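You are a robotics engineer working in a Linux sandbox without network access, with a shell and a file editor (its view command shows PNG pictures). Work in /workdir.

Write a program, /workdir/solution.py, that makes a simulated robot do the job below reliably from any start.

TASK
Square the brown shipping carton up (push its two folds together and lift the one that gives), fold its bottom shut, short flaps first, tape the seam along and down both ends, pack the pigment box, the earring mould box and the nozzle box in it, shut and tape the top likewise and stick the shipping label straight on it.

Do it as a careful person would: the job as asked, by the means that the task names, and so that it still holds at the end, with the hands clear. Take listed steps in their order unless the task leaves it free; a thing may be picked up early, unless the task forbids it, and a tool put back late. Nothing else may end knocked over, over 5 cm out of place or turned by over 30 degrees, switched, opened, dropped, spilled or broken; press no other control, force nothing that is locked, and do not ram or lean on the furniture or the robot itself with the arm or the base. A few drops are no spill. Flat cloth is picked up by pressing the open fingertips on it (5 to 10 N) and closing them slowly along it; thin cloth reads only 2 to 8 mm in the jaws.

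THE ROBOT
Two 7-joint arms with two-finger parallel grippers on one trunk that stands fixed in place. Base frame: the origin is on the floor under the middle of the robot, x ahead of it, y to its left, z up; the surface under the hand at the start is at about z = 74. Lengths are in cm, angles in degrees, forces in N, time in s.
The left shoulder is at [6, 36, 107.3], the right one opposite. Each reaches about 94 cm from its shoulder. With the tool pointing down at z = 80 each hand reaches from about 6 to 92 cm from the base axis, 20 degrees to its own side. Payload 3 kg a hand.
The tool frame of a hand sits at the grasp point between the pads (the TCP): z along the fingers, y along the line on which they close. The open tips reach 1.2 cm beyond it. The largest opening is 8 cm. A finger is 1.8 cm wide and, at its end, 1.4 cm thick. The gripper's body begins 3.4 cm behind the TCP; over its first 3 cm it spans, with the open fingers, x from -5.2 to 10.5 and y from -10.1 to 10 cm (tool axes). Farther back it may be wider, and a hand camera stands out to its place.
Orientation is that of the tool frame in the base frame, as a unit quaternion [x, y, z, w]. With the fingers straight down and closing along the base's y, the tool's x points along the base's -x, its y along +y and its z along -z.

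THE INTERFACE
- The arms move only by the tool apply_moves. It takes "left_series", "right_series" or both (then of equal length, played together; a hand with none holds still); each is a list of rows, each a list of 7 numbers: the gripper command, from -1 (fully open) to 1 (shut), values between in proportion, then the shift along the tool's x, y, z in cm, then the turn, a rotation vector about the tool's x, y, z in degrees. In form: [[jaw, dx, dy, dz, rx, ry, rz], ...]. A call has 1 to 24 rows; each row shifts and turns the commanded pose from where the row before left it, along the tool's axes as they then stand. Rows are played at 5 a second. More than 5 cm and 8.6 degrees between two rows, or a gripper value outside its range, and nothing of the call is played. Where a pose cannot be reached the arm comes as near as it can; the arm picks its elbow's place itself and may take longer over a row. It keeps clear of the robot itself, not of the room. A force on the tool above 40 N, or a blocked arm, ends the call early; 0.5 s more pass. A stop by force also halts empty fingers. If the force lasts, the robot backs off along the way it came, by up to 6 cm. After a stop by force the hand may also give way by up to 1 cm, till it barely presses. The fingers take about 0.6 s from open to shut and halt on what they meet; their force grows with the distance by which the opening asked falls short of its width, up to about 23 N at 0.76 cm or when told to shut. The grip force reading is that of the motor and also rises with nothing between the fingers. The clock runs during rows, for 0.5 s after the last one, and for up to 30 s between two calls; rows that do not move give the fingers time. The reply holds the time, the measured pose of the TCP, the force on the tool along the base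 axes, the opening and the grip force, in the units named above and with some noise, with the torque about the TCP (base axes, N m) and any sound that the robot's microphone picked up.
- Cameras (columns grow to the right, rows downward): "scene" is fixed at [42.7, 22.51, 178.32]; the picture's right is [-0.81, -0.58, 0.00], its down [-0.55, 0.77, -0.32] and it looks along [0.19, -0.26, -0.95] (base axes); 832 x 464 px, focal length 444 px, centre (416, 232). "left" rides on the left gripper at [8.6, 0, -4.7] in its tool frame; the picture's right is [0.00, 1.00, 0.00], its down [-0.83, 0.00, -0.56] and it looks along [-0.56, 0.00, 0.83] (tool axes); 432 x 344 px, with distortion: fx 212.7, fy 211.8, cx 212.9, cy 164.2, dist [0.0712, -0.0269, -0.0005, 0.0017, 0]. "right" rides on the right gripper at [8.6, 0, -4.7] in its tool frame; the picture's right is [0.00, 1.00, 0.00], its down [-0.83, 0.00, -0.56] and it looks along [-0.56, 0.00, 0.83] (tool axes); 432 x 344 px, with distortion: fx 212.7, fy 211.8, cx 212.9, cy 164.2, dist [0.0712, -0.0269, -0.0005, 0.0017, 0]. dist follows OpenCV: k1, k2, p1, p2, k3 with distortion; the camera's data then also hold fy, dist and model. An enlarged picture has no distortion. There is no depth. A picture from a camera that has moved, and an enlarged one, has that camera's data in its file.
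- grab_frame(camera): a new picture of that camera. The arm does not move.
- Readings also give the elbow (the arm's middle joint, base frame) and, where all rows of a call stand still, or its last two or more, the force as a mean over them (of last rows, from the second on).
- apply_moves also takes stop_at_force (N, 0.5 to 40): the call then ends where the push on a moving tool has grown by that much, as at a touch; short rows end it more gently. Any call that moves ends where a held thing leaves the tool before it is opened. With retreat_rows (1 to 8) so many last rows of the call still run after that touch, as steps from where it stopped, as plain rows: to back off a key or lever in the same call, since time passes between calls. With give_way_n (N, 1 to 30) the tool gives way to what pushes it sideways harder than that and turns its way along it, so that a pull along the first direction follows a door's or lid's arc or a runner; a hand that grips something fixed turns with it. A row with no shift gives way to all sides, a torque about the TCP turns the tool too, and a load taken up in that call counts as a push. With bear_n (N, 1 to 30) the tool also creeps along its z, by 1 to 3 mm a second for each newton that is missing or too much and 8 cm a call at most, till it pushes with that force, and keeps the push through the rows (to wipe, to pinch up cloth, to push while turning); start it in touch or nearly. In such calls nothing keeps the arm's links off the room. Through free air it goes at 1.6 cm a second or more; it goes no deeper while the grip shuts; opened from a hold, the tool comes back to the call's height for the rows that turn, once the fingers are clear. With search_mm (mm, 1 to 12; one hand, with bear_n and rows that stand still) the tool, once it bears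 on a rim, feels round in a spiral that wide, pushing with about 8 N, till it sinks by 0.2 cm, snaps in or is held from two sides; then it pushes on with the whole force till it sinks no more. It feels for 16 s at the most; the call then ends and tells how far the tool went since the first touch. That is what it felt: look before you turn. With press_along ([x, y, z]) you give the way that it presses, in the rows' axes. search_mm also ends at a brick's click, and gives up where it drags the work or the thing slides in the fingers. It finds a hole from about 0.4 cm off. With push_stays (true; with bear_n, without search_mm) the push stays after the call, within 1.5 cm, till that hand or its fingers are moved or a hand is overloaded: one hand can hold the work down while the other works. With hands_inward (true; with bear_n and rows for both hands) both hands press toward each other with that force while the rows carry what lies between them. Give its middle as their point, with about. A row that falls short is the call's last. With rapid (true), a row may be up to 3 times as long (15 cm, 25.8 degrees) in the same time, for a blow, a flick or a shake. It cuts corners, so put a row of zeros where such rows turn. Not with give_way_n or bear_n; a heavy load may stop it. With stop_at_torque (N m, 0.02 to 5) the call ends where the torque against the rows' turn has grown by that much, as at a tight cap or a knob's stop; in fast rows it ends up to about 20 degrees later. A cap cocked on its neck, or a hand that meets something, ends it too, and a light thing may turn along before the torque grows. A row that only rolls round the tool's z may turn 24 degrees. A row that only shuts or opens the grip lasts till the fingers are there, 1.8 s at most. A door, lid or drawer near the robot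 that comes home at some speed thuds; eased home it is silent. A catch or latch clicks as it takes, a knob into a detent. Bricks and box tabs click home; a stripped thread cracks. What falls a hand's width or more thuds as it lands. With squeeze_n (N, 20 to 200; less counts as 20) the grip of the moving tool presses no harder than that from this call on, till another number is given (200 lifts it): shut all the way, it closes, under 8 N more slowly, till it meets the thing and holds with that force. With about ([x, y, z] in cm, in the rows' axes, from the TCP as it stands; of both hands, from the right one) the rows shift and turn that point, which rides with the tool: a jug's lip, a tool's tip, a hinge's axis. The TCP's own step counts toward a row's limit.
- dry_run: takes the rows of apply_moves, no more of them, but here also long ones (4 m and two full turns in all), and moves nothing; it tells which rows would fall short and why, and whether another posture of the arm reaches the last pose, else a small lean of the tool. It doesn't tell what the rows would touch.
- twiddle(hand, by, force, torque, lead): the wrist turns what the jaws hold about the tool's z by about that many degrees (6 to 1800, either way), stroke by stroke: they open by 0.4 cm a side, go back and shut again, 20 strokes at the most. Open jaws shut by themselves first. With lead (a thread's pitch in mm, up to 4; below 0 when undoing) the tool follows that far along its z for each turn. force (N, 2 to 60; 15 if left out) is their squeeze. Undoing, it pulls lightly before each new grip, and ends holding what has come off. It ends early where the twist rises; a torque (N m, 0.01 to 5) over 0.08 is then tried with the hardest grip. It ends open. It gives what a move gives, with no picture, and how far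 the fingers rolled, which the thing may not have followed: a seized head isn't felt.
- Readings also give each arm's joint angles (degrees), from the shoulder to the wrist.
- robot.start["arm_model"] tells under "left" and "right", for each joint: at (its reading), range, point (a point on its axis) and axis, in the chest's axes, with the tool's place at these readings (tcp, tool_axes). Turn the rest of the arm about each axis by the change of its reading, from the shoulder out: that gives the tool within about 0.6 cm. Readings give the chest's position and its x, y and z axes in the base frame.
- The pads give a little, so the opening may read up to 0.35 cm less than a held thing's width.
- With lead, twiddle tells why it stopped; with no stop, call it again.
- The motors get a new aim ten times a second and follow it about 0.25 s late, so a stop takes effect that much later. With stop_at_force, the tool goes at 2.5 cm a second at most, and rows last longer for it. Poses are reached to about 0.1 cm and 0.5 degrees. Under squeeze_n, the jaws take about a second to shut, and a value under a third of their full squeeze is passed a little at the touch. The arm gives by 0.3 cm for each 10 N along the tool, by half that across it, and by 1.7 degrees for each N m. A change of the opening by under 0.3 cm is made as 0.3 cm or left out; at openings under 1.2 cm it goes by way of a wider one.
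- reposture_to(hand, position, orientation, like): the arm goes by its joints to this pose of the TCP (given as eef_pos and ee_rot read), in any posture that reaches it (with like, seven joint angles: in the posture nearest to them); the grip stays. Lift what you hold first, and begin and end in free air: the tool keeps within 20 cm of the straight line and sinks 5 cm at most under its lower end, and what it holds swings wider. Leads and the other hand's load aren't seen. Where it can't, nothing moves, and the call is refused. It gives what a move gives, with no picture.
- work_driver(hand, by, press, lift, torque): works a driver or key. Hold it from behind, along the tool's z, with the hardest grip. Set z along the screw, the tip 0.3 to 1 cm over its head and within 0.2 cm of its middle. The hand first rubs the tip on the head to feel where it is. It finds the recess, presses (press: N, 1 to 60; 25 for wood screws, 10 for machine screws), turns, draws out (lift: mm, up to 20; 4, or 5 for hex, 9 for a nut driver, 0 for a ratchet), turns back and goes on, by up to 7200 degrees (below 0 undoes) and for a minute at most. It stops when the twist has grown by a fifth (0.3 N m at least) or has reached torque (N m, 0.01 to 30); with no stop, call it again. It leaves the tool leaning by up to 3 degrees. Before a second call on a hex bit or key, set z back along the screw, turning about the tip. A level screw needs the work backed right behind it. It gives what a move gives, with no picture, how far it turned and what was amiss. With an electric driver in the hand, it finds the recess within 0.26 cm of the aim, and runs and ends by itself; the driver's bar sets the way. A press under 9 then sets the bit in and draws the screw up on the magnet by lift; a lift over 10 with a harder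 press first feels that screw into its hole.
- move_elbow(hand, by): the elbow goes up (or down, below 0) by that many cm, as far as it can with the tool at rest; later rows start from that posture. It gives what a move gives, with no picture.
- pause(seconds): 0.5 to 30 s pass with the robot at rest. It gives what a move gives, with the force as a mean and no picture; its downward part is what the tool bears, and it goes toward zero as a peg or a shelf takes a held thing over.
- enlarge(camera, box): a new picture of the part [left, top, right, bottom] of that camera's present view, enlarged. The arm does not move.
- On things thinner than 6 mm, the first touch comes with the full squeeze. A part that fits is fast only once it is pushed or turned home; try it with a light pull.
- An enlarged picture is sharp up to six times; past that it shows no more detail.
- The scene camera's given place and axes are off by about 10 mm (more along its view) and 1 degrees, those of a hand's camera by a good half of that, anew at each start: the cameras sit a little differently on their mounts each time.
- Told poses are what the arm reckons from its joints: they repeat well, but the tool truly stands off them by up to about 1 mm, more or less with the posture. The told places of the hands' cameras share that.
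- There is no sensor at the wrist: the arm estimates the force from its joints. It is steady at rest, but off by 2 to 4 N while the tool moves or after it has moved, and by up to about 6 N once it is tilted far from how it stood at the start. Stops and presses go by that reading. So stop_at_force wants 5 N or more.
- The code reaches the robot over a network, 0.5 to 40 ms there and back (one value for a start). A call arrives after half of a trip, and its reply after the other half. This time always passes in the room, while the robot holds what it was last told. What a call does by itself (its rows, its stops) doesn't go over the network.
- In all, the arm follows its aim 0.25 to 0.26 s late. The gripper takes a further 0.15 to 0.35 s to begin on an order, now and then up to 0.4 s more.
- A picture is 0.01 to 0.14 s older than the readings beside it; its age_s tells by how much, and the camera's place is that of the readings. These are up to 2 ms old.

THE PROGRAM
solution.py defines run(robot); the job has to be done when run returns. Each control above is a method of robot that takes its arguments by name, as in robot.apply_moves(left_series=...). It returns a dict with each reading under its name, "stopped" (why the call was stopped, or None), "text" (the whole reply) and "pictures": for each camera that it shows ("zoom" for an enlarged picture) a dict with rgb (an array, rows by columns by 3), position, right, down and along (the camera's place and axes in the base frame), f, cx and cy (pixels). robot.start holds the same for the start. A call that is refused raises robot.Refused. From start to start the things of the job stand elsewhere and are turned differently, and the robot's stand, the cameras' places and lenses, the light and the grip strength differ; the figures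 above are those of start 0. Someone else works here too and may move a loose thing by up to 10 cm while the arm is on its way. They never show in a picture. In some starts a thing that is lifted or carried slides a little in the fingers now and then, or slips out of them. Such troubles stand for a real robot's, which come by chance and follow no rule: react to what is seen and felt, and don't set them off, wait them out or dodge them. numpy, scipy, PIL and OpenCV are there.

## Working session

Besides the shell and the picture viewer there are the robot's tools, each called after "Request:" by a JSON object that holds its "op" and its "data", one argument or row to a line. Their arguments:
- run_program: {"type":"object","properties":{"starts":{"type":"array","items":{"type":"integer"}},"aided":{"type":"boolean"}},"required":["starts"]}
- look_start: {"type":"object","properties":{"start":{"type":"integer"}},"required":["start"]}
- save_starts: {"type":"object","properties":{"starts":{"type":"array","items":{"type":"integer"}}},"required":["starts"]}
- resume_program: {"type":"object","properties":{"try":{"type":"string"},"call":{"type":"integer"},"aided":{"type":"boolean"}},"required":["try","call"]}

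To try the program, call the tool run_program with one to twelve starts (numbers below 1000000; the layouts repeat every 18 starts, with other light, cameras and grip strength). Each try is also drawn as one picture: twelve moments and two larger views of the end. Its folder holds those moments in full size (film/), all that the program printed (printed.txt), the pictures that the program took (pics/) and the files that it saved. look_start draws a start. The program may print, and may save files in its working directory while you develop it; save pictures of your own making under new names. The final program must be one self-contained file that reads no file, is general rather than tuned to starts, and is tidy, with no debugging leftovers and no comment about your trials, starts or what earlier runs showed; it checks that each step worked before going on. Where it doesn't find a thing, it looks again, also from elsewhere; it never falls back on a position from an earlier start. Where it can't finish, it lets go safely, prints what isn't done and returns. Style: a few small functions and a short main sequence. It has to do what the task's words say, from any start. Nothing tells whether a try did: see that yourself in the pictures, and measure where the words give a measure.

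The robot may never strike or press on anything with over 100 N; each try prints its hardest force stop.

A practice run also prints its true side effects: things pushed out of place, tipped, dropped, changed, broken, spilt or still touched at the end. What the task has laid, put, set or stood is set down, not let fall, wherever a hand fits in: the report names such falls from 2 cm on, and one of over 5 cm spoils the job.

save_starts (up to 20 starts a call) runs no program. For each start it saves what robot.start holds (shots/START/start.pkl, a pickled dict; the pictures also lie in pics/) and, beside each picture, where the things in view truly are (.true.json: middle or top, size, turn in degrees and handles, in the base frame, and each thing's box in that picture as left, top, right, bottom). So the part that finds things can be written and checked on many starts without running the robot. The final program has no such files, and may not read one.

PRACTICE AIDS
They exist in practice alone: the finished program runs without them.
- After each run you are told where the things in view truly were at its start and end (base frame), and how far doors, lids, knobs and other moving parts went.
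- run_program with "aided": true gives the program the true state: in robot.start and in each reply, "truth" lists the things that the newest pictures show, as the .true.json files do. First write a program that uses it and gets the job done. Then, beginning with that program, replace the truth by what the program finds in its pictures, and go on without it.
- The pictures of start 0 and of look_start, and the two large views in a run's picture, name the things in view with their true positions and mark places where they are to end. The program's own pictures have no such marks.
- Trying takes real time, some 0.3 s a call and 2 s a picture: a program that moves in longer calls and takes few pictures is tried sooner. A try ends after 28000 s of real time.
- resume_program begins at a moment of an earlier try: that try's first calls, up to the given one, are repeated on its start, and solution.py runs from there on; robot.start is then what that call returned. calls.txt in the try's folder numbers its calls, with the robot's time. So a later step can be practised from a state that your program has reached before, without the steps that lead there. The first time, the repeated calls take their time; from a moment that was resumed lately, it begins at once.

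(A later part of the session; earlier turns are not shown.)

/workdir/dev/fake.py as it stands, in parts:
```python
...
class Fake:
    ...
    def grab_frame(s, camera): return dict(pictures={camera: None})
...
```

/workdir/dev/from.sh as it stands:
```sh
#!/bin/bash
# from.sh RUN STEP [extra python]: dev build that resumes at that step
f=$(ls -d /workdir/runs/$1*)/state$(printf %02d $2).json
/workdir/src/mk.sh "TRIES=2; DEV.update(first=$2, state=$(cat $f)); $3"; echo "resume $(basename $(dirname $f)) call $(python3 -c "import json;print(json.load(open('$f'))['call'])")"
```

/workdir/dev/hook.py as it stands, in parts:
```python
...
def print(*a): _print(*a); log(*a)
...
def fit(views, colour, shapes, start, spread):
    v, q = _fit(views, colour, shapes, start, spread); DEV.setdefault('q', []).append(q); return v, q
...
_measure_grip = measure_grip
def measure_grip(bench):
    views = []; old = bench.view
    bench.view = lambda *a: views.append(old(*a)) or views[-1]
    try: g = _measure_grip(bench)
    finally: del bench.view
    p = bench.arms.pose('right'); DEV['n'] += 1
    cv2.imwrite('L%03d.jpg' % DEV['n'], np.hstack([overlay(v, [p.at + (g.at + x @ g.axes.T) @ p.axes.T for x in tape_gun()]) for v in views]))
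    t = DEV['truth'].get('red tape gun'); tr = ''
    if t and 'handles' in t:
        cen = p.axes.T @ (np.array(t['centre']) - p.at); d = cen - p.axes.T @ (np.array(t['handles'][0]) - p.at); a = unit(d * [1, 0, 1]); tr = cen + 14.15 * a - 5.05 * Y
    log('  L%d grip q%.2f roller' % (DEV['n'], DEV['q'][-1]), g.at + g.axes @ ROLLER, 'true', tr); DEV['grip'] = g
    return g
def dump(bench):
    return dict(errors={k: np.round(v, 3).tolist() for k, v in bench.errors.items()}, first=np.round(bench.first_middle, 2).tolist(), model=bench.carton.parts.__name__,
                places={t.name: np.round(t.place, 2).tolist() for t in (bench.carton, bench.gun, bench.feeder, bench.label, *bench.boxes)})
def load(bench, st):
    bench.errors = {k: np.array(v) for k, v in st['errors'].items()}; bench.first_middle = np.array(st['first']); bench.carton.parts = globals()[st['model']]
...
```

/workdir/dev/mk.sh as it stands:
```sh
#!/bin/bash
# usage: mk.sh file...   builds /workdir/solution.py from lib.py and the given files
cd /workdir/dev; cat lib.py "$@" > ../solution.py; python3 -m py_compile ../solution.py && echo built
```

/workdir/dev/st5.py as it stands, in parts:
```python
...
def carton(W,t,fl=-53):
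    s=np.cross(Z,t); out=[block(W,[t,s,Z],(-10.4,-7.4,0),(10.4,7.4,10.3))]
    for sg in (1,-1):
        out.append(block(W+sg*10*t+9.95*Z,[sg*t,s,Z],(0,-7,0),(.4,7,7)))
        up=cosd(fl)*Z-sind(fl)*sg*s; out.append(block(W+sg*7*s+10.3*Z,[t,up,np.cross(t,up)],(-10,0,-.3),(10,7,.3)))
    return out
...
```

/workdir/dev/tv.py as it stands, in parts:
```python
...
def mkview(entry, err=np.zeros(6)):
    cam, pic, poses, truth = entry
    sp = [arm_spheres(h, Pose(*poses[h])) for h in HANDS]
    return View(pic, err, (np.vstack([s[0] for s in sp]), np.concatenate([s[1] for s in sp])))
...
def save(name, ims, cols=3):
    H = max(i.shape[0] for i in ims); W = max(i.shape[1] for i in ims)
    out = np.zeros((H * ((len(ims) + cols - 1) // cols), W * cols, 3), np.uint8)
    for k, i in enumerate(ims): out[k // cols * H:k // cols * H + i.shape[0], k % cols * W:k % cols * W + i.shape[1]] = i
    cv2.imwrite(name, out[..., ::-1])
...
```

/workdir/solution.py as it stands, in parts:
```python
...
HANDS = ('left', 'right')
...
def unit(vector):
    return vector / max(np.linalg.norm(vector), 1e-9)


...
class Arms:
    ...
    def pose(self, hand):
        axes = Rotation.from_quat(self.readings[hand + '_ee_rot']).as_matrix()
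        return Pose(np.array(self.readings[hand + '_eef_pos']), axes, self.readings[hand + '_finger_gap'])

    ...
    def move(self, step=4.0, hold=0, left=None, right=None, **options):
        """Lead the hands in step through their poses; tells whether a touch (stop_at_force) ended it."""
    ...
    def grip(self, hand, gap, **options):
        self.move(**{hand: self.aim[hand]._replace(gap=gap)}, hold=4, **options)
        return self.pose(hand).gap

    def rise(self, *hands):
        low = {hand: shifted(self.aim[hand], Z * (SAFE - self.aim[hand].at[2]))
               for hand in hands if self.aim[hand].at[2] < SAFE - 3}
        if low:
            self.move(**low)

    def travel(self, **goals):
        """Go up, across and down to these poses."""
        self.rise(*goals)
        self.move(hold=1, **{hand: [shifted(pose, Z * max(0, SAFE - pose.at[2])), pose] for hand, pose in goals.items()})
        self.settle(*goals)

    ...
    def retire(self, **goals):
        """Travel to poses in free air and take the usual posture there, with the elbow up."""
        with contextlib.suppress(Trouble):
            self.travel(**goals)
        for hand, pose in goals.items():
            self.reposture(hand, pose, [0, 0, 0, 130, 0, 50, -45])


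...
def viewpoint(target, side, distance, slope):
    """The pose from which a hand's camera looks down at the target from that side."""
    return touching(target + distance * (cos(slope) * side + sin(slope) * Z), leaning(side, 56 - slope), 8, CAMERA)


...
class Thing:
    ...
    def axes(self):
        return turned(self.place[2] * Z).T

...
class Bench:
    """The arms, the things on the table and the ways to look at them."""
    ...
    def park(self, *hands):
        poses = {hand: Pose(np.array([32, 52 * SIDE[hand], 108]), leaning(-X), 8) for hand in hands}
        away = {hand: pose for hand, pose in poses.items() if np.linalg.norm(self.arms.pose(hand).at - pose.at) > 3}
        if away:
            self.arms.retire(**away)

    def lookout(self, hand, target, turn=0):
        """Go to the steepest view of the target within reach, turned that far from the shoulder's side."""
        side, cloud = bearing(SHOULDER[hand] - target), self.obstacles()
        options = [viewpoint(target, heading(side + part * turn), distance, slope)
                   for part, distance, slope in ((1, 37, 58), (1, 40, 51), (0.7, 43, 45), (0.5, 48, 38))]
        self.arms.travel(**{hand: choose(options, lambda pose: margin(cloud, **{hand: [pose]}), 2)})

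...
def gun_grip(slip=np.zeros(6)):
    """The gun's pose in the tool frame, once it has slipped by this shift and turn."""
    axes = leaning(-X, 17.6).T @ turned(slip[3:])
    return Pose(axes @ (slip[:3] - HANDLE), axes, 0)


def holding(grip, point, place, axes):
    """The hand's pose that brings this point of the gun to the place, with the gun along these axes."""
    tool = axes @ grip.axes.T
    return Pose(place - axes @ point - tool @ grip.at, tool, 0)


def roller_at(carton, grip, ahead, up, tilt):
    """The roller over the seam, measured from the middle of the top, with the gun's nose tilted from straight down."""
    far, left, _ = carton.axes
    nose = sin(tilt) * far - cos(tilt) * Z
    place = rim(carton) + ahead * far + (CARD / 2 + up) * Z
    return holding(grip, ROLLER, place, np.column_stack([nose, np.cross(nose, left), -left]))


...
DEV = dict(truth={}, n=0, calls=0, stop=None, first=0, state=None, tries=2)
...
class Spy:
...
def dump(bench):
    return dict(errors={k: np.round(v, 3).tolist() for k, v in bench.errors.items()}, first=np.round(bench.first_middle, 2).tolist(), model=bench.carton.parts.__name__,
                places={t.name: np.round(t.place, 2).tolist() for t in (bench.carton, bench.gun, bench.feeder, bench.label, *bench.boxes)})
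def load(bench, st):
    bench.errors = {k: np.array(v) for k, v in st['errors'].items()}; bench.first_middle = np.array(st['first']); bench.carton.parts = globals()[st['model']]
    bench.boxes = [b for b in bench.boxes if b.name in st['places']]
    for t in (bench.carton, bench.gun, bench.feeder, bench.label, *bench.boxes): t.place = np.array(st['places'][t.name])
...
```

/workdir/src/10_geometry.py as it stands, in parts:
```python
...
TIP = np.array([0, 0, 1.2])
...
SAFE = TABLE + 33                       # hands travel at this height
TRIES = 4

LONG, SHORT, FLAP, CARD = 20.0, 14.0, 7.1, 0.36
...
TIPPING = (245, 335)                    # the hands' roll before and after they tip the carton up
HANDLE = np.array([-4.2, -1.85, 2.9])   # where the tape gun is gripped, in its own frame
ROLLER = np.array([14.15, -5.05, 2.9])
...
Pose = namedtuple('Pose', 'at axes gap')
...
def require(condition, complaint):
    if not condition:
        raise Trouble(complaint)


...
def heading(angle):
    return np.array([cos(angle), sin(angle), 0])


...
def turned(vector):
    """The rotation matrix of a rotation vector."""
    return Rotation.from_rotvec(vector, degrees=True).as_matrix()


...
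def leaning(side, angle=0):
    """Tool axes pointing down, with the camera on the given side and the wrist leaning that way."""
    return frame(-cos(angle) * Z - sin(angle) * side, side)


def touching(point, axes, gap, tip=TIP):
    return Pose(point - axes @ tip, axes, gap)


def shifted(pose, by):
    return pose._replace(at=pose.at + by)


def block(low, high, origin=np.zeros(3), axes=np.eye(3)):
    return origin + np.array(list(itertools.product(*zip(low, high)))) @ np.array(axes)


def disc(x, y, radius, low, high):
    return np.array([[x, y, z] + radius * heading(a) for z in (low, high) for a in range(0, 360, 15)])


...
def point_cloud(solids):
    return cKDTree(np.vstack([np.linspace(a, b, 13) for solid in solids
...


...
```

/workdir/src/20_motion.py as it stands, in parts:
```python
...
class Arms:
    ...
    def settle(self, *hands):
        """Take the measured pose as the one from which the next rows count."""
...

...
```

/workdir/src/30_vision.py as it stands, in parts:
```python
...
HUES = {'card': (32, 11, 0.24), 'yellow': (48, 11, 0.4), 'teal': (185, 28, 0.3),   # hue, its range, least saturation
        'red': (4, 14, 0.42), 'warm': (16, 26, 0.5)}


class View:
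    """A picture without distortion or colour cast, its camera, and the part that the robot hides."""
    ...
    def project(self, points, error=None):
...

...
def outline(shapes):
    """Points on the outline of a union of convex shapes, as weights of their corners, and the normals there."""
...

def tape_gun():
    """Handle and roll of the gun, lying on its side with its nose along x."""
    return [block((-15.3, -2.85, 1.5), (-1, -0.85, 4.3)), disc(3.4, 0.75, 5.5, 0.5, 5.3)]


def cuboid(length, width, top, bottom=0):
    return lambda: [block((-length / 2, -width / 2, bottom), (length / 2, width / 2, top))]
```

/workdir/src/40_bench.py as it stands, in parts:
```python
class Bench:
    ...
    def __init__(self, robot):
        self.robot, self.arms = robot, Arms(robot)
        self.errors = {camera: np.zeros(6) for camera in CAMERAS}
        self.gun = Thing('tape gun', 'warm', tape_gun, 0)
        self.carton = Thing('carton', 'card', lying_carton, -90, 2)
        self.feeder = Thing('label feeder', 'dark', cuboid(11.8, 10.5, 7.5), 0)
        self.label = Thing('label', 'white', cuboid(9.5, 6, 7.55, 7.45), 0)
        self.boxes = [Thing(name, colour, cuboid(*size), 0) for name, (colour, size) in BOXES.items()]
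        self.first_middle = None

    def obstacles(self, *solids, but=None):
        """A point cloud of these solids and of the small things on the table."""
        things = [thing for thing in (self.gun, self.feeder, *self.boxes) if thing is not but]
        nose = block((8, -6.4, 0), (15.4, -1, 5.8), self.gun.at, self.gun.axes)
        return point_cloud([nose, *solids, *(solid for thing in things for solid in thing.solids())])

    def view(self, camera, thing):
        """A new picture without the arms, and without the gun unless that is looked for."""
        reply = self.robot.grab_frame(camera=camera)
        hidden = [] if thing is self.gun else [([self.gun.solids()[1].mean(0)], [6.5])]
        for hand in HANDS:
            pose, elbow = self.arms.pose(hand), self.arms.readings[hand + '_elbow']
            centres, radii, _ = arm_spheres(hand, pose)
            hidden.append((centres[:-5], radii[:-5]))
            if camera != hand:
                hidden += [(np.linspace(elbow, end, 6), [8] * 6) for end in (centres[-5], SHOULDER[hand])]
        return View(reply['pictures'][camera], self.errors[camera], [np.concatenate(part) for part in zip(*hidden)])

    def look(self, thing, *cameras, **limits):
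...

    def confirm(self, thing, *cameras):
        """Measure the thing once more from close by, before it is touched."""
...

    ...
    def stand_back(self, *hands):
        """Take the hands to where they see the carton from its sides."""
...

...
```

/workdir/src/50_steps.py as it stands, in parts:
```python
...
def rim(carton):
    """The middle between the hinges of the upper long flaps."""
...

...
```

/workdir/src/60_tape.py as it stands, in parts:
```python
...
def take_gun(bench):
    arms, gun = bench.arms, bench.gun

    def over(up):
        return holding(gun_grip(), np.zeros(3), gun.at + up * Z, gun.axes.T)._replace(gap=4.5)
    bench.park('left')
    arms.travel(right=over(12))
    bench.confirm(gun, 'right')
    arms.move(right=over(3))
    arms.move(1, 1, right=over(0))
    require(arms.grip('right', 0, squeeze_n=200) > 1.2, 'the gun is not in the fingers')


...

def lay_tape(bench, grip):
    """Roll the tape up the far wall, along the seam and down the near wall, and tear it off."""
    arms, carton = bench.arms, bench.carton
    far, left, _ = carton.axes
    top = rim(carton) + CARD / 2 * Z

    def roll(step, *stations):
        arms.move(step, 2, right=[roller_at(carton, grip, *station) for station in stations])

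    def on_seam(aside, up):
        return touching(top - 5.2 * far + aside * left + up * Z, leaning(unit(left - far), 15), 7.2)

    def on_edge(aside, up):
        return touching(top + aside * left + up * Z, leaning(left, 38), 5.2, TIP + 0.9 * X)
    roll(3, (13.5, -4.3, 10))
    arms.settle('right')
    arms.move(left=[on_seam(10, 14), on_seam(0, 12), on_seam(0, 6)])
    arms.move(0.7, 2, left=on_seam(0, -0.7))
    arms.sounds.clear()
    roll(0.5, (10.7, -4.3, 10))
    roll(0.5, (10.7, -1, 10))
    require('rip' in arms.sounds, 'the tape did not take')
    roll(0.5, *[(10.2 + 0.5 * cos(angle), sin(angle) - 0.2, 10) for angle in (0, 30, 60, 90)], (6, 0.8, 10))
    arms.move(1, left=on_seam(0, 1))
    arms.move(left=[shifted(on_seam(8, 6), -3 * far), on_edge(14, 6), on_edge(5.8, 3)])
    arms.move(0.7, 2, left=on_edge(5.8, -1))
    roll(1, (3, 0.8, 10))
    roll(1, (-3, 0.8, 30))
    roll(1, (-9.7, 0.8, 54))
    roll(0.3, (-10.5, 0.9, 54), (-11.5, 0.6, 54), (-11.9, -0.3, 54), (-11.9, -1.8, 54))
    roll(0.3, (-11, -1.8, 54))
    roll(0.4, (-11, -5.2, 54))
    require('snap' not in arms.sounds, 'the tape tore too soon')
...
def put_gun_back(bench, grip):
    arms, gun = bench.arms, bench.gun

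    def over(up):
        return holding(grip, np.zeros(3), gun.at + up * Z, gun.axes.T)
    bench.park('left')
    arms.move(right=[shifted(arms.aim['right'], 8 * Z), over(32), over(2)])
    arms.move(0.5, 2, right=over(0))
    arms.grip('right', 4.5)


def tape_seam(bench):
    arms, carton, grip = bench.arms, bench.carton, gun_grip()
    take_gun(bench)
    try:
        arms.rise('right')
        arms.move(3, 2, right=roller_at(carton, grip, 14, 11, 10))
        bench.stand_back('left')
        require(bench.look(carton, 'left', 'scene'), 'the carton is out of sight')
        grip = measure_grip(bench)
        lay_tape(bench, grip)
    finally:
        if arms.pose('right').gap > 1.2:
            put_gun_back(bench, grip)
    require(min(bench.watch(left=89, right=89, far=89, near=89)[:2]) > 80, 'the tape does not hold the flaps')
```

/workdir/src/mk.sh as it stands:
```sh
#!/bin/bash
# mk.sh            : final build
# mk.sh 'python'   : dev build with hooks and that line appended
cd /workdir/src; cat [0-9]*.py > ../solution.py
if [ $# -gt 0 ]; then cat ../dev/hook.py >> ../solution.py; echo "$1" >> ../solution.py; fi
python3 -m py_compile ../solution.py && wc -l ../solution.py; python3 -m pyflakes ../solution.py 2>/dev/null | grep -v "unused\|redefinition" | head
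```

View /tmp/a.png

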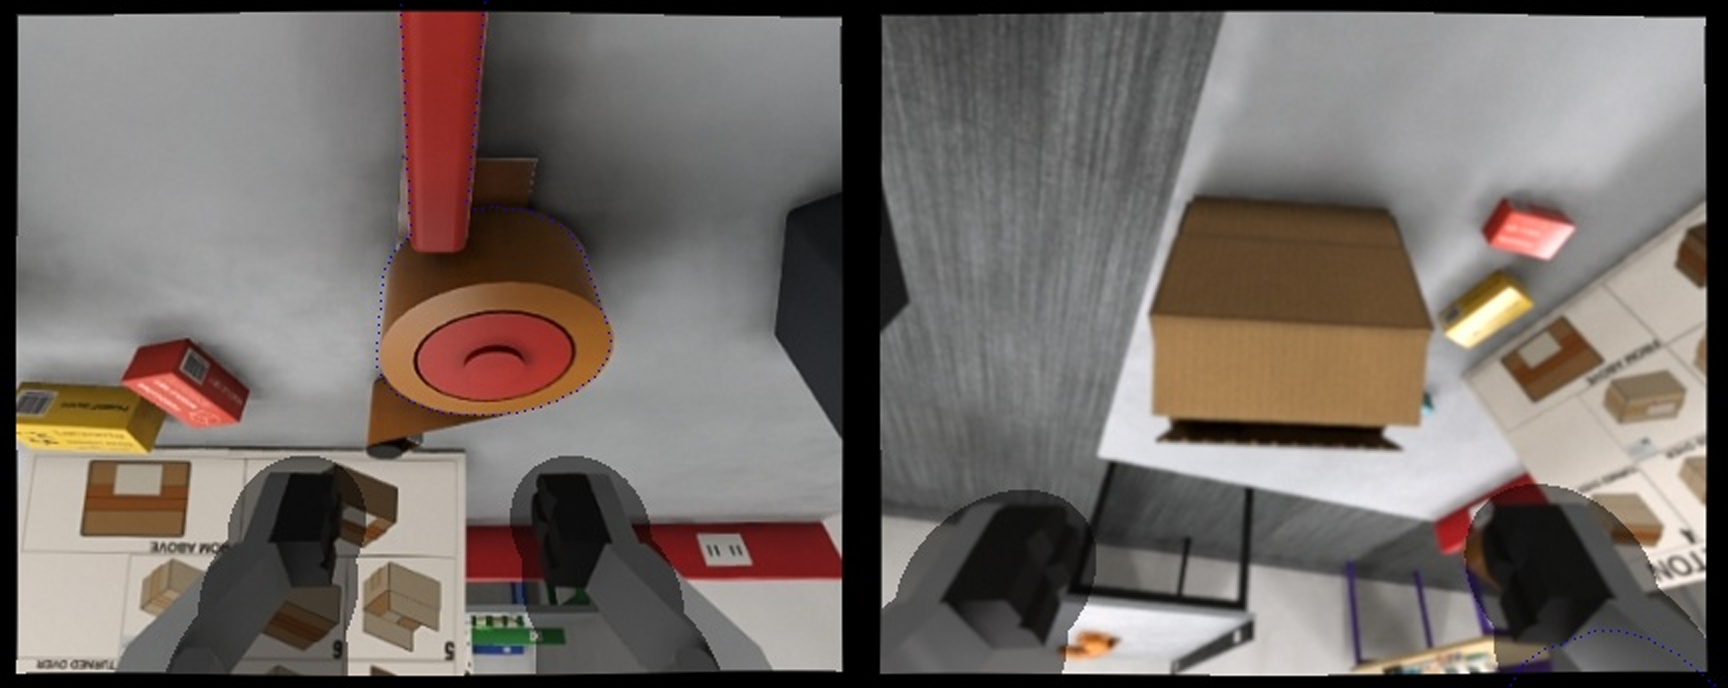

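```bash
cd /workdir/runs/067_start4; wc -l calls.txt; sed -n '56,60p' calls.txt; grep -n grab calls.txt | sed -n '15,60p' | cut -d: -f2 | cut -d' ' -f1 | tr '\n' ' '; echo; ls pics/*.png | xargs -n1 basename | tr '\n' ' ' | cut -c1-600
```

```text
232 calls.txt
56 92.1 s grab_frame
57 92.2 s grab_frame
58 96.3 s reposture_to
59 99.3 s reposture_to
60 100.5 s apply_moves
38 39 40 55 56 57 61 62 63 74 75 76 78 79 80 89 90 91 93 94 95 104 105 106 108 109 110 120 121 122 124 125 126 136 137 138 140 141 142 157 158 159 163 171 172 173 
071_scene.png 076_left.png 077_right.png 078_scene.png 092_left.png 093_right.png 094_scene.png 096_left.png 097_right.png 098_scene.png 108_left.png 109_right.png 110_scene.png 112_left.png 113_right.png 114_scene.png 124_left.png 125_right.png 126_scene.png 128_left.png 129_right.png 130_scene.png 141_left.png 142_right.png 143_scene.png 145_left.png 146_right.png 147_scene.png 158_left.png 159_right.png 160_scene.png 162_left.png 163_right.png 164_scene.png 181_left.png 182_right.png 183_scene.png 187_right.png 196_left.png 197_scene.png 198_left.png 199_scene.png 231_left.png 232_right.png
```

```bash
cd /workdir; cat > /tmp/x.py <<'E'
def run(robot):
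    bench = Bench(Spy(robot)); DEV['bench'] = bench; load(bench, DEV['state']); arms, gun, carton = bench.arms, bench.gun, bench.carton; out = []
    def snap(cam):
        r = bench.robot.grab_frame(camera=cam); out.append((cam, r['pictures'][cam], {h: tuple(arms.pose(h)) for h in HANDS}, r['truth']))
    bench.park('left'); bench.lookout('right', gun.at); snap('right')
    t = DEV['truth']['red tape gun']; gun.place[:3] = *t['centre'][:2], t['yaw']
    over = lambda up: holding(gun_grip(), np.zeros(3), gun.at + up * Z, gun.axes.T)._replace(gap=4.5)
    for up in (26, 18, 10): arms.travel(right=over(up)); snap('right')
    arms.move(1, 1, right=over(0)); arms.grip('right', 0); snap('right'); arms.rise('right')
    arms.move(3, 2, right=roller_at(carton, gun_grip(), 14, 0.0 + 8, 10)); snap('right'); snap('scene')
    far, left, _ = carton.axes; p = arms.pose('right'); target = p.at - 8 * Z
    for side, d, slope in ((left, 30, 20), (unit(left - .5 * far), 30, 30)):
        arms.retire(left=viewpoint(target, side, d, slope)); snap('left')
    pickle.dump((out, dump(bench)), open('views.pkl', 'wb'))
E
dev/from.sh 067 8; cat /tmp/x.py >> solution.py
```

```text
1178 ../solution.py
resume 067_start4 call 159
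```

Request:
{"op": "resume_program", "data": {
  "try": "067_start4",
  "call": 159,
  "aided": true
}}

```text
start 4: the program ran to its end; ended at 303 s after 26 calls; force stops 0; side effects: po gun is still touched; picture: runs/068_start4/film.png
truly, at the start (base frame, cm): brown shipping carton middle [58.5, -15.3, 74.2], turned -77.0 degrees; pigment box middle [83.0, -12.2, 75.7], turned 79.0 degrees; brown shipping carton inside top [54.2, -16.3, 81.3], turned -77.0 degrees; earring mould box middle [85.4, -32.0, 75.5], turned -9.0 degrees; nozzle box middle [79.3, -2.0, 75.4], turned -169.0 degrees; shipping label middle [66.6, 38.1, 81.5], turned -64.0 degrees; brown shipping carton back bottom flap middle [53.1, -30.8, 75.1], turned to 0.0 degrees (shut 90.0, open 0.0); brown shipping carton back wall middle [61.6, -29.0, 75.1], turned to 178.0 degrees (shut 90.0, open 0.0); brown shipping carton back top flap middle [70.0, -27.1, 75.1], turned to 0.0 degrees (shut 90.0, open 0.0); brown shipping carton front bottom flap middle [50.1, -17.2, 74.2], turned to 0.0 degrees (shut 90.0, open 0.0); brown shipping carton left bottom flap middle [49.8, -14.2, 74.8], turned to 0.0 degrees (shut 90.0, open 0.0); brown shipping carton left wall middle [57.9, -12.4, 74.8], turned to 2.0 degrees (shut 90.0, open 0.0); red tape gun middle [68.0, 17.7, 76.9], turned -4.0 degrees; brown shipping carton front top flap middle [67.0, -13.4, 74.2], turned to 0.0 degrees (shut 90.0, open 0.0); brown shipping carton left top flap middle [65.9, -10.6, 74.8], turned to 0.0 degrees (shut 90.0, open 0.0); label feeder middle [69.8, 39.6, 77.7], turned -64.0 degrees
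truly, at the end (base frame, cm): brown shipping carton middle [57.0, -9.8, 86.1], turned -160.0 degrees; pigment box middle [83.0, -12.2, 75.7], turned 79.0 degrees; brown shipping carton inside top [59.5, -16.5, 90.6], turned -160.0 degrees; earring mould box middle [85.4, -32.0, 75.5], turned -9.0 degrees; nozzle box middle [79.3, -2.0, 75.4], turned -169.0 degrees; shipping label middle [66.6, 38.1, 81.5], turned -64.0 degrees; red tape gun middle [74.7, -11.3, 114.2], turned 21.0 degrees; brown shipping carton left bottom flap middle [65.6, -14.2, 91.0], turned to 87.5 degrees (shut 90.0, open 0.0); brown shipping carton front bottom flap middle [58.0, -12.4, 93.5], turned to 50.3 degrees (shut 90.0, open 0.0); brown shipping carton back bottom flap middle [60.8, -20.8, 93.5], turned to 50.0 degrees (shut 90.0, open 0.0); brown shipping carton left wall middle [69.0, -13.1, 86.1], turned to 88.9 degrees (shut 90.0, open 0.0); brown shipping carton right bottom flap middle [53.2, -18.9, 91.0], turned to 87.5 degrees (shut 90.0, open 0.0); brown shipping carton back wall middle [61.8, -23.3, 86.1], turned to 91.1 degrees (shut 90.0, open 0.0); brown shipping carton right wall middle [49.8, -20.1, 86.1], turned to 88.9 degrees (shut 90.0, open 0.0); brown shipping carton back top flap middle [61.7, -23.3, 77.5], turned to 1.4 degrees (shut 90.0, open 0.0); brown shipping carton front top flap middle [57.1, -9.8, 77.5], turned to 1.0 degrees (shut 90.0, open 0.0)
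truly, parts that move: brown shipping carton back bottom flap turns from 90 (shut) to 0 (open) degrees: 0 at the start, -95.3 to 90.3 on the way, 50 at the end; brown shipping carton back wall turns from 90 (shut) to 0 (open) degrees: 178 at the start, 89.2 to 178 on the way, 91.1 at the end; brown shipping carton back top flap turns from 90 (shut) to 0 (open) degrees: 0 at the start, 0 to 3.5 on the way, 1.4 at the end; brown shipping carton front bottom flap turns from 90 (shut) to 0 (open) degrees: 0 at the start, -95.5 to 90.3 on the way, 50.3 at the end; brown shipping carton left bottom flap turns from 90 (shut) to 0 (open) degrees: 0 at the start, 0 to 110.3 on the way, 87.5 at the end; brown shipping carton left wall turns from 90 (shut) to 0 (open) degrees: 2 at the start, 2 to 90.8 on the way, 88.9 at the end; brown shipping carton front top flap turns from 90 (shut) to 0 (open) degrees: 0 at the start, 0 to 1 on the way, 1 at the end; brown shipping carton left top flap turns from 90 (shut) to 0 (open) degrees: 0 at the start, 0 to 0 on the way, -0 at the end
```

```bash
cd /workdir/dev; cat > tg.py <<'E'
from tv import *
V, st = pickle.load(open('/workdir/runs/068_start4/views.pkl', 'rb'))
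def gview(e): return mkview(e, np.array(st['errors'][e[0]]))
def gun_world(e, i):
    if i <= 4: return np.array([68.0, 17.7, 74]), turned(-4 * Z)
    p = Pose(*e[2]['right']); g = gun_grip(); return p.at + p.axes @ g.at, p.axes @ g.axes
if __name__ == '__main__':
    ims = []
    for i, e in enumerate(V):
        v = gview(e); o, A = gun_world(e, i); im = np.clip(v.rgb * 150, 0, 255).astype(np.uint8)
        for part in tape_gun() + [disc(14.15, -5.05, 1.2, .5, 5.3)]:
            d = [v.project(o + part @ A.T)]; w, n = outline(d)
            for p in w @ d[0]: cv2.circle(im, tuple(np.int32(np.round(p))), 0, (0, 0, 255), -1)
        if e[0] == 'scene': c = v.project(o).astype(int); im = cv2.resize(im[max(0, c[1] - 86):c[1] + 86, c[0] - 108:c[0] + 108], None, fx=2, fy=2)
        ims.append(im)
    save('/tmp/a.png', ims, 3)
E
python3 tg.py
```

```text
(no output)
```

View /tmp/a.png

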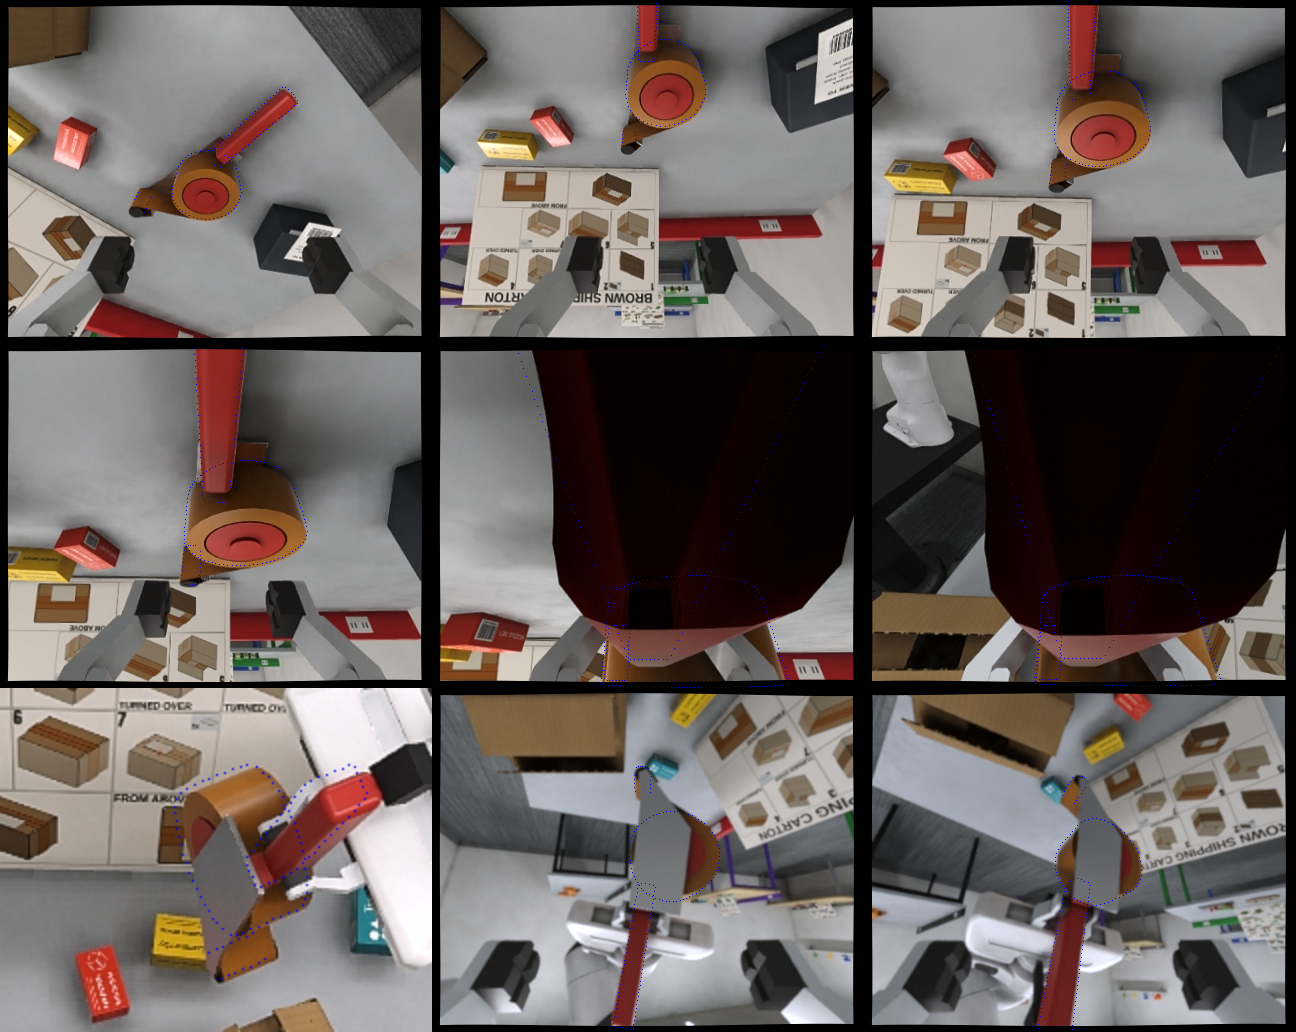

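```bash
cd /workdir/dev; cat > tg2.py <<'E'
from tg import *
def handle(a0, a1, c, w, z, h, k=.4):
    return np.array([[a, c + sc * dc, z + sz * dz] for a in (a0, a1) for sc in (1, -1) for sz in (1, -1) for dc, dz in ((w / 2, h / 2 - k), (w / 2 - k, h / 2))])
def nomask(e): return View(e[1], np.array(st['errors'][e[0]]), (np.zeros((0, 3)), np.zeros(0)))
views = [nomask(e) for e in V]; idx = {v: i for i, v in enumerate(views)}
def W(parts, v, dyaw=0):
    o, A = gun_world(V[idx[v]], idx[v]); A = A @ turned(dyaw * Z * (idx[v] <= 4)); return [v.project(o + p @ A.T) for p in parts]
p, q = fit(views[:4], 'red', lambda p, v: W([handle(*p[:6]), disc(p[6], p[7], p[8], p[9] - .2, p[9])], v), [-15.3, -2.5, -1.85, 2, 2.9, 2.8, 3.4, .75, 3.7, 5.4], [1] * 10); print('red', p, q)
p2, q = fit(views[:4], 'warm', lambda x, v: W([handle(*p[:6]), disc(*x)], v), [3.4, .75, 5.5, .5, 5.3], [1] * 5); print('roll', p2, q)
for k in (7, 8):
    p3, q = fit(views[k:k + 1], 'red', lambda x, v: W([handle(*x[:4], 2.9, 2.8)], v), p[:4], [1] * 4); print('held', p3, q)
p3, q = fit(views[6:], 'red', lambda x, v: W([handle(*x)], v), p[:6], [1] * 6); print('held', p3, q)
t = [t for t in V[0][3] if 'gun' in t['name']][0]; print(t)
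im = [cv2.resize(np.clip(views[7].rgb * 150, 0, 255).astype(np.uint8)[60:344, 130:330], None, fx=3, fy=3, interpolation=cv2.INTER_CUBIC), cv2.resize(np.clip(views[0].rgb * 150, 0, 255).astype(np.uint8)[20:304, 110:310], None, fx=3, fy=3, interpolation=cv2.INTER_CUBIC)]
for I, v, o in ((im[0], views[7], (130, 60)), (im[1], views[0], (110, 20))):
    for d in W([handle(*p[:6]), disc(p[6], p[7], p[8], p[9] - .2, p[9]), disc(*p2), disc(14.15, -5.05, 1.2, .5, 5.3)], v):
        for x in outline([d])[0] @ d: cv2.circle(I, tuple(np.int32(np.round((x - o + .5) * 3 - .5))), 1, (0, 0, 255), -1)
save('/tmp/a.png', im, 2)
E
python3 tg2.py
```

```text
red [-15.09  -2.14  -1.75   2.19   2.99   2.93   3.74   0.89   3.65   5.49] 0.9690140845070423
roll [3.8  0.96 5.26 0.5  5.41] 0.6674757281553398
held [-15.21  -4.07  -1.98   1.88] 0.8888888888888888
held [-15.09  -3.53  -1.92   2.03] 0.7352941176470589
held [-14.87  -3.59  -1.98   1.87   2.78   3.08] 0.5930232558139535
{'name': 'red tape gun', 'centre': [68.0, 17.7, 76.9], 'size': [30.7, 12.5, 5.8], 'yaw': -4.0, 'tilt': 0, 'foot_top_z': [74.0, 79.8], 'handles': [[58.5, 16.6, 76.9]]}
```

View /tmp/a.png

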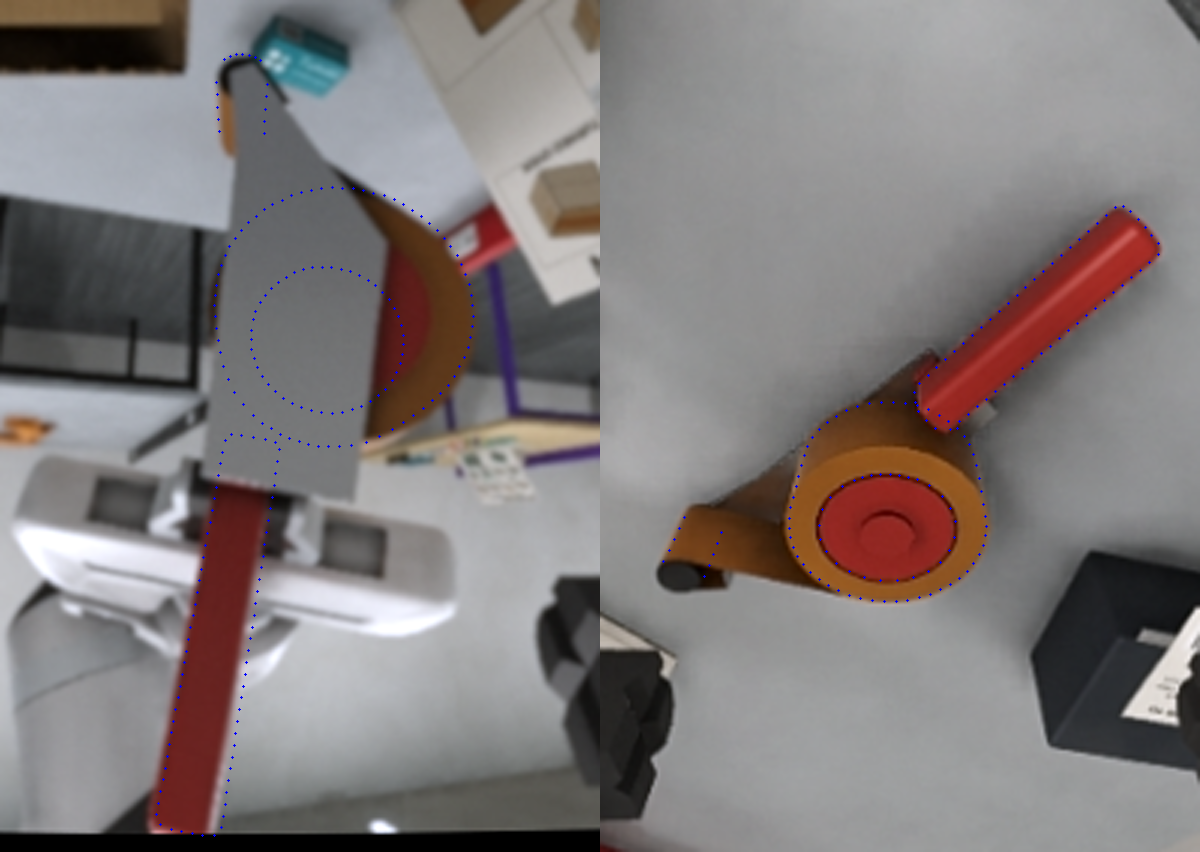

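```bash
cd /workdir/src; python3 - <<'E'
p='30_vision.py'; s=open(p).read()
a=s.index('def tape_gun'); b=s.index('def cuboid')
s=s[:a]+'''def gun_handle(front):
    section = [(y * wide, z * high) for wide, high in ((1.05, 1.05), (0.65, 1.45)) for y in (1, -1) for z in (1, -1)]
    return np.array([[x, HANDLE[1] + y, HANDLE[2] + z] for x in (-15.15, front) for y, z in section])


def tape_gun():
    """The red handle and hub of the gun, lying on its side with its nose along x."""
    return [gun_handle(-2.2), disc(3.7, 0.88, 3.65, 5.3, 5.5)]


'''+s[b:]
s=s.replace(""",
        'red': (4, 14, 0.42), 'warm': (16, 26, 0.5)}""",""",
        'red': (4, 14, 0.42)}""")
open(p,'w').write(s)
p='10_geometry.py'; s=open(p).read()
s=s.replace("[-4.2, -1.85, 2.9]","[-4.2, -1.77, 2.9]")
open(p,'w').write(s)
p='40_bench.py'; s=open(p).read()
s=s.replace("'warm', tape_gun","'red', tape_gun")
s=s.replace("""        nose = block((8, -6.4, 0), (15.4, -1, 5.8), self.gun.at, self.gun.axes)
        return point_cloud([nose, *solids,""","""        head = [self.gun.at + part @ self.gun.axes for part in (disc(3.7, 0.9, 5.4, 0, 5.6), block((8, -6.4, 0), (15.4, -1, 5.8)))]
        return point_cloud([*head, *solids,""")
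s=s.replace('''    def view(self, camera, thing):
        """A new picture without the arms, and without the gun unless that is looked for."""''','''    def view(self, camera, thing, arms=HANDS):
        """A new picture without these arms, and without the gun unless that is looked for."""''').replace("""        for hand in HANDS:
            pose, elbow""","""        for hand in arms:
            pose, elbow""")
open(p,'w').write(s)
p='60_tape.py'; s=open(p).read()
a=s.index('def measure_grip'); b=s.index('def lay_tape')
s=s[:a]+'''def measure_grip(bench):
    """How the gun really sits in the right hand, from two views of its handle."""
    hand, views = bench.arms.pose('right'), []
    for turn in (75, 115):
        bench.arms.move(hold=2, left=viewpoint(hand.at + 2 * Z, heading(bench.carton.place[2] + turn), 29, 18))
        views.append(bench.view('left', bench.gun, ['left']))

    def shapes(slip, view):
        grip = gun_grip(slip)
        return [view.project(hand.at + (grip.at + gun_handle(-4.05) @ grip.axes.T) @ hand.axes.T)]
    slip, quality = fit(views, 'red', shapes, np.zeros(6), [1, 0.02, 0.15, 0.1, 0.5, 0.1])
    require(quality > 0.5, 'the gun is not seen in the hand')
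    return gun_grip(slip)


'''+s[b:]
s=s.replace("""    arms, carton = bench.arms, bench.carton
    far, left, _ = carton.axes
    top = rim(carton) + CARD / 2 * Z

    def roll""","""    arms, carton = bench.arms, bench.carton

    def top(ahead, aside, up):
        return rim(carton) + np.array([ahead, aside, CARD / 2 + up]) @ carton.axes

    def roll""")
s=s.replace("""        return touching(top - 5.2 * far + aside * left + up * Z, leaning(unit(left - far), 15), 7.2)""","""        return touching(top(-5.2, aside, up), leaning(heading(carton.place[2] + 135), 15), 7.2)""")
s=s.replace("""        return touching(top + aside * left + up * Z, leaning(left, 38), 5.2, TIP + 0.9 * X)
    roll(3, (13.5, -4.3, 10))
    arms.settle('right')
    arms.move(left=[on_seam(10, 14), on_seam(0, 12), on_seam(0, 6)])
""","""        return touching(top(0, aside, up), leaning(carton.axes[1], 38), 5.2, TIP + 0.9 * X)
    arms.move(left=on_seam(12, 14))
    bench.confirm(carton, 'left', 'scene')
    roll(3, (13.5, -4.3, 10))
    arms.settle('right')
    arms.move(left=[on_seam(0, 12), on_seam(0, 6)])
""").replace("shifted(on_seam(8, 6), -3 * far)","shifted(on_seam(8, 6), -3 * carton.axes[0])")
s=s.replace("""        bench.stand_back('left')
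        require(bench.look(carton, 'left', 'scene'), 'the carton is out of sight')
""","")
s=s.replace("arms.travel(right=over(12))","arms.travel(right=over(14))")
s=s.replace("roller_at(carton, grip, 14, 11, 10)","roller_at(carton, grip, 14, 8, 10)")
open(p,'w').write(s)
p='../dev/hook.py'; s=open(p).read()
s=s.replace("for x in tape_gun()])","for x in [gun_handle(-4.05)]])").replace("    t = DEV['truth'].get('red tape gun'); tr = ''","    t = DEV['truth'].get('red tape gun'); tr = ''")
open(p,'w').write(s)
E
../dev/from.sh 067 8
```

```text
1188 ../solution.py
resume 067_start4 call 159
```

Request:
{"op": "resume_program", "data": {
  "try": "067_start4",
  "call": 159,
  "aided": true
}}

```text
start 4: the program ran to its end; ended at 320 s after 28 calls; force stops 0; side effects: none; picture: runs/069_start4/film.png
truly, at the start (base frame, cm): brown shipping carton middle [58.5, -15.3, 74.2], turned -77.0 degrees; pigment box middle [83.0, -12.2, 75.7], turned 79.0 degrees; brown shipping carton inside top [54.2, -16.3, 81.3], turned -77.0 degrees; earring mould box middle [85.4, -32.0, 75.5], turned -9.0 degrees; nozzle box middle [79.3, -2.0, 75.4], turned -169.0 degrees; shipping label middle [66.6, 38.1, 81.5], turned -64.0 degrees; brown shipping carton back bottom flap middle [53.1, -30.8, 75.1], turned to 0.0 degrees (shut 90.0, open 0.0); brown shipping carton back wall middle [61.6, -29.0, 75.1], turned to 178.0 degrees (shut 90.0, open 0.0); brown shipping carton back top flap middle [70.0, -27.1, 75.1], turned to 0.0 degrees (shut 90.0, open 0.0); brown shipping carton front bottom flap middle [50.1, -17.2, 74.2], turned to 0.0 degrees (shut 90.0, open 0.0); brown shipping carton left bottom flap middle [49.8, -14.2, 74.8], turned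 to 0.0 degrees (shut 90.0, open 0.0); brown shipping carton left wall middle [57.9, -12.4, 74.8], turned to 2.0 degrees (shut 90.0, open 0.0); red tape gun middle [68.0, 17.7, 76.9], turned -4.0 degrees; brown shipping carton front top flap middle [67.0, -13.4, 74.2], turned to 0.0 degrees (shut 90.0, open 0.0); brown shipping carton left top flap middle [65.9, -10.6, 74.8], turned to 0.0 degrees (shut 90.0, open 0.0); label feeder middle [69.8, 39.6, 77.7], turned -64.0 degrees
truly, at the end (base frame, cm): brown shipping carton middle [57.0, -9.8, 86.1], turned -160.0 degrees; pigment box middle [83.0, -12.2, 75.7], turned 79.0 degrees; brown shipping carton inside top [59.5, -16.5, 90.6], turned -160.0 degrees; earring mould box middle [85.4, -32.0, 75.5], turned -9.0 degrees; nozzle box middle [79.3, -2.0, 75.4], turned -169.0 degrees; shipping label middle [66.6, 38.1, 81.5], turned -64.0 degrees; brown shipping carton right wall middle [49.8, -20.1, 86.1], turned to 88.9 degrees (shut 90.0, open 0.0); brown shipping carton right bottom flap middle [53.2, -18.9, 91.0], turned to 87.5 degrees (shut 90.0, open 0.0)
truly, parts that move: brown shipping carton back bottom flap turns from 90 (shut) to 0 (open) degrees: 0 at the start, 0 to 50 on the way, 50 at the end; brown shipping carton back wall turns from 90 (shut) to 0 (open) degrees: 178 at the start, 91.1 to 178 on the way, 91.1 at the end; brown shipping carton back top flap turns from 90 (shut) to 0 (open) degrees: 0 at the start, 0 to 1.4 on the way, 1.4 at the end; brown shipping carton front bottom flap turns from 90 (shut) to 0 (open) degrees: 0 at the start, 0 to 50.3 on the way, 50.3 at the end; brown shipping carton left bottom flap turns from 90 (shut) to 0 (open) degrees: 0 at the start, 0 to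 87.5 on the way, 87.5 at the end; brown shipping carton left wall turns from 90 (shut) to 0 (open) degrees: 2 at the start, 2 to 88.9 on the way, 88.9 at the end; brown shipping carton front top flap turns from 90 (shut) to 0 (open) degrees: 0 at the start, 0 to 1 on the way, 1 at the end; brown shipping carton left top flap turns from 90 (shut) to 0 (open) degrees: 0 at the start, 0 to 0 on the way, -0 at the end
Trying to tape the bottom: a move was stopped: stopped in row 8 (right hand): the held thing left the tool; the commanded pose is now the measured one
Trying to tape the bottom: the tape gun has moved
FAILED tape the bottom
```

```bash
cd /workdir/runs/069_start4; cut -c1-220 log.txt; tail -28 calls.txt | tr '\n' ';' | cut -c1-900; ls *.jpg; python3 -c "
import cv2,numpy as np,glob
a=np.hstack([cv2.imread(f)[:, :432] for f in sorted(glob.glob('L*.jpg'))]); cv2.imwrite('/tmp/a.png',a)"
```

```text
== 8 tape the bottom call 159 t 265
  L1 tape gu q0.96 [68 18 -4] err [0.04 0.03 0.04] 
   . 167 rise:230  heard: thud stopped in row 8 (right hand): the held thing left the tool; the commanded pose is now the measured one
Trying to tape the bottom: a move was stopped: stopped in row 8 (right hand): the held thing left the tool; the commanded pose is now the measured one
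  L2 carton q0.80 [ 59 -17  20  88  52  76  50  79] err [-0.06 -0.25 -0.27] BBF=50 BW=91 FBF=50 LBF=88 LW=89 RBF=88 RW=89
  L3 tape gu q0.71 [69 11 21] err [-0.07 -0.11  0.38] 
Trying to tape the bottom: the tape gun has moved
FAILED tape the bottom
160 269.3 s apply_moves;161 270.4 s reposture_to;162 274.9 s apply_moves;163 274.9 s grab_frame;164 276.3 s apply_moves;165 277.6 s apply_moves;166 279.6 s apply_moves;167 281.8 s apply_moves;168 282.7 s apply_moves;169 287.5 s apply_moves;170 289.4 s reposture_to;171 293.1 s apply_moves;172 294.2 s reposture_to;173 295.6 s reposture_to;174 295.6 s grab_frame;175 295.7 s grab_frame;176 295.8 s grab_frame;177 301.1 s apply_moves;178 302.1 s reposture_to;179 306.6 s apply_moves;180 306.6 s grab_frame;181 308.5 s apply_moves;182 309.8 s apply_moves;183 314.5 s apply_moves;184 316.3 s reposture_to;185 318.0 s apply_moves;186 319.3 s apply_moves;187 320.0 s reposture_to;
L001.jpg
L002.jpg
L003.jpg
```

View /tmp/a.png

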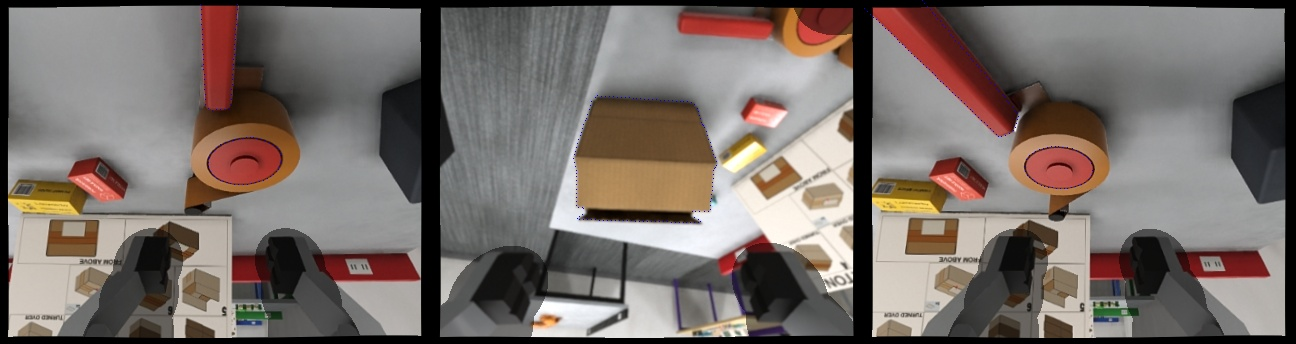

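```bash
cd /workdir/src; python3 - <<'E'
p='60_tape.py'; s=open(p).read()
s=s.replace("""    bench.confirm(gun, 'right')
""","""    bench.confirm(gun, 'right')
    bench.gun_home = gun.place.copy() if bench.gun_home is None else bench.gun_home
""")
s=s.replace("""    bench.park('left')
    arms.move(right=[shifted(arms.aim['right'], 8 * Z), over(32), over(2)])""","""    gun.place = bench.gun_home.copy()
    bench.park('left')
    arms.move(right=[shifted(arms.aim['right'], 8 * Z), over(32), over(2)])""")
s=s.replace("""    arms.grip('right', 4.5)
""","""    arms.grip('right', 4.5)
    bench.gun_home = None
""")
open(p,'w').write(s)
p='40_bench.py'; s=open(p).read()
s=s.replace("self.first_middle = None","self.first_middle = self.gun_home = None")
open(p,'w').write(s)
E
sed -i 's/^TRIES = 4/TRIES = 6/' 10_geometry.py; sed -i 's/TRIES=2/TRIES=4/' ../dev/from.sh; ../dev/from.sh 067 8
```

```text
1191 ../solution.py
resume 067_start4 call 159
```

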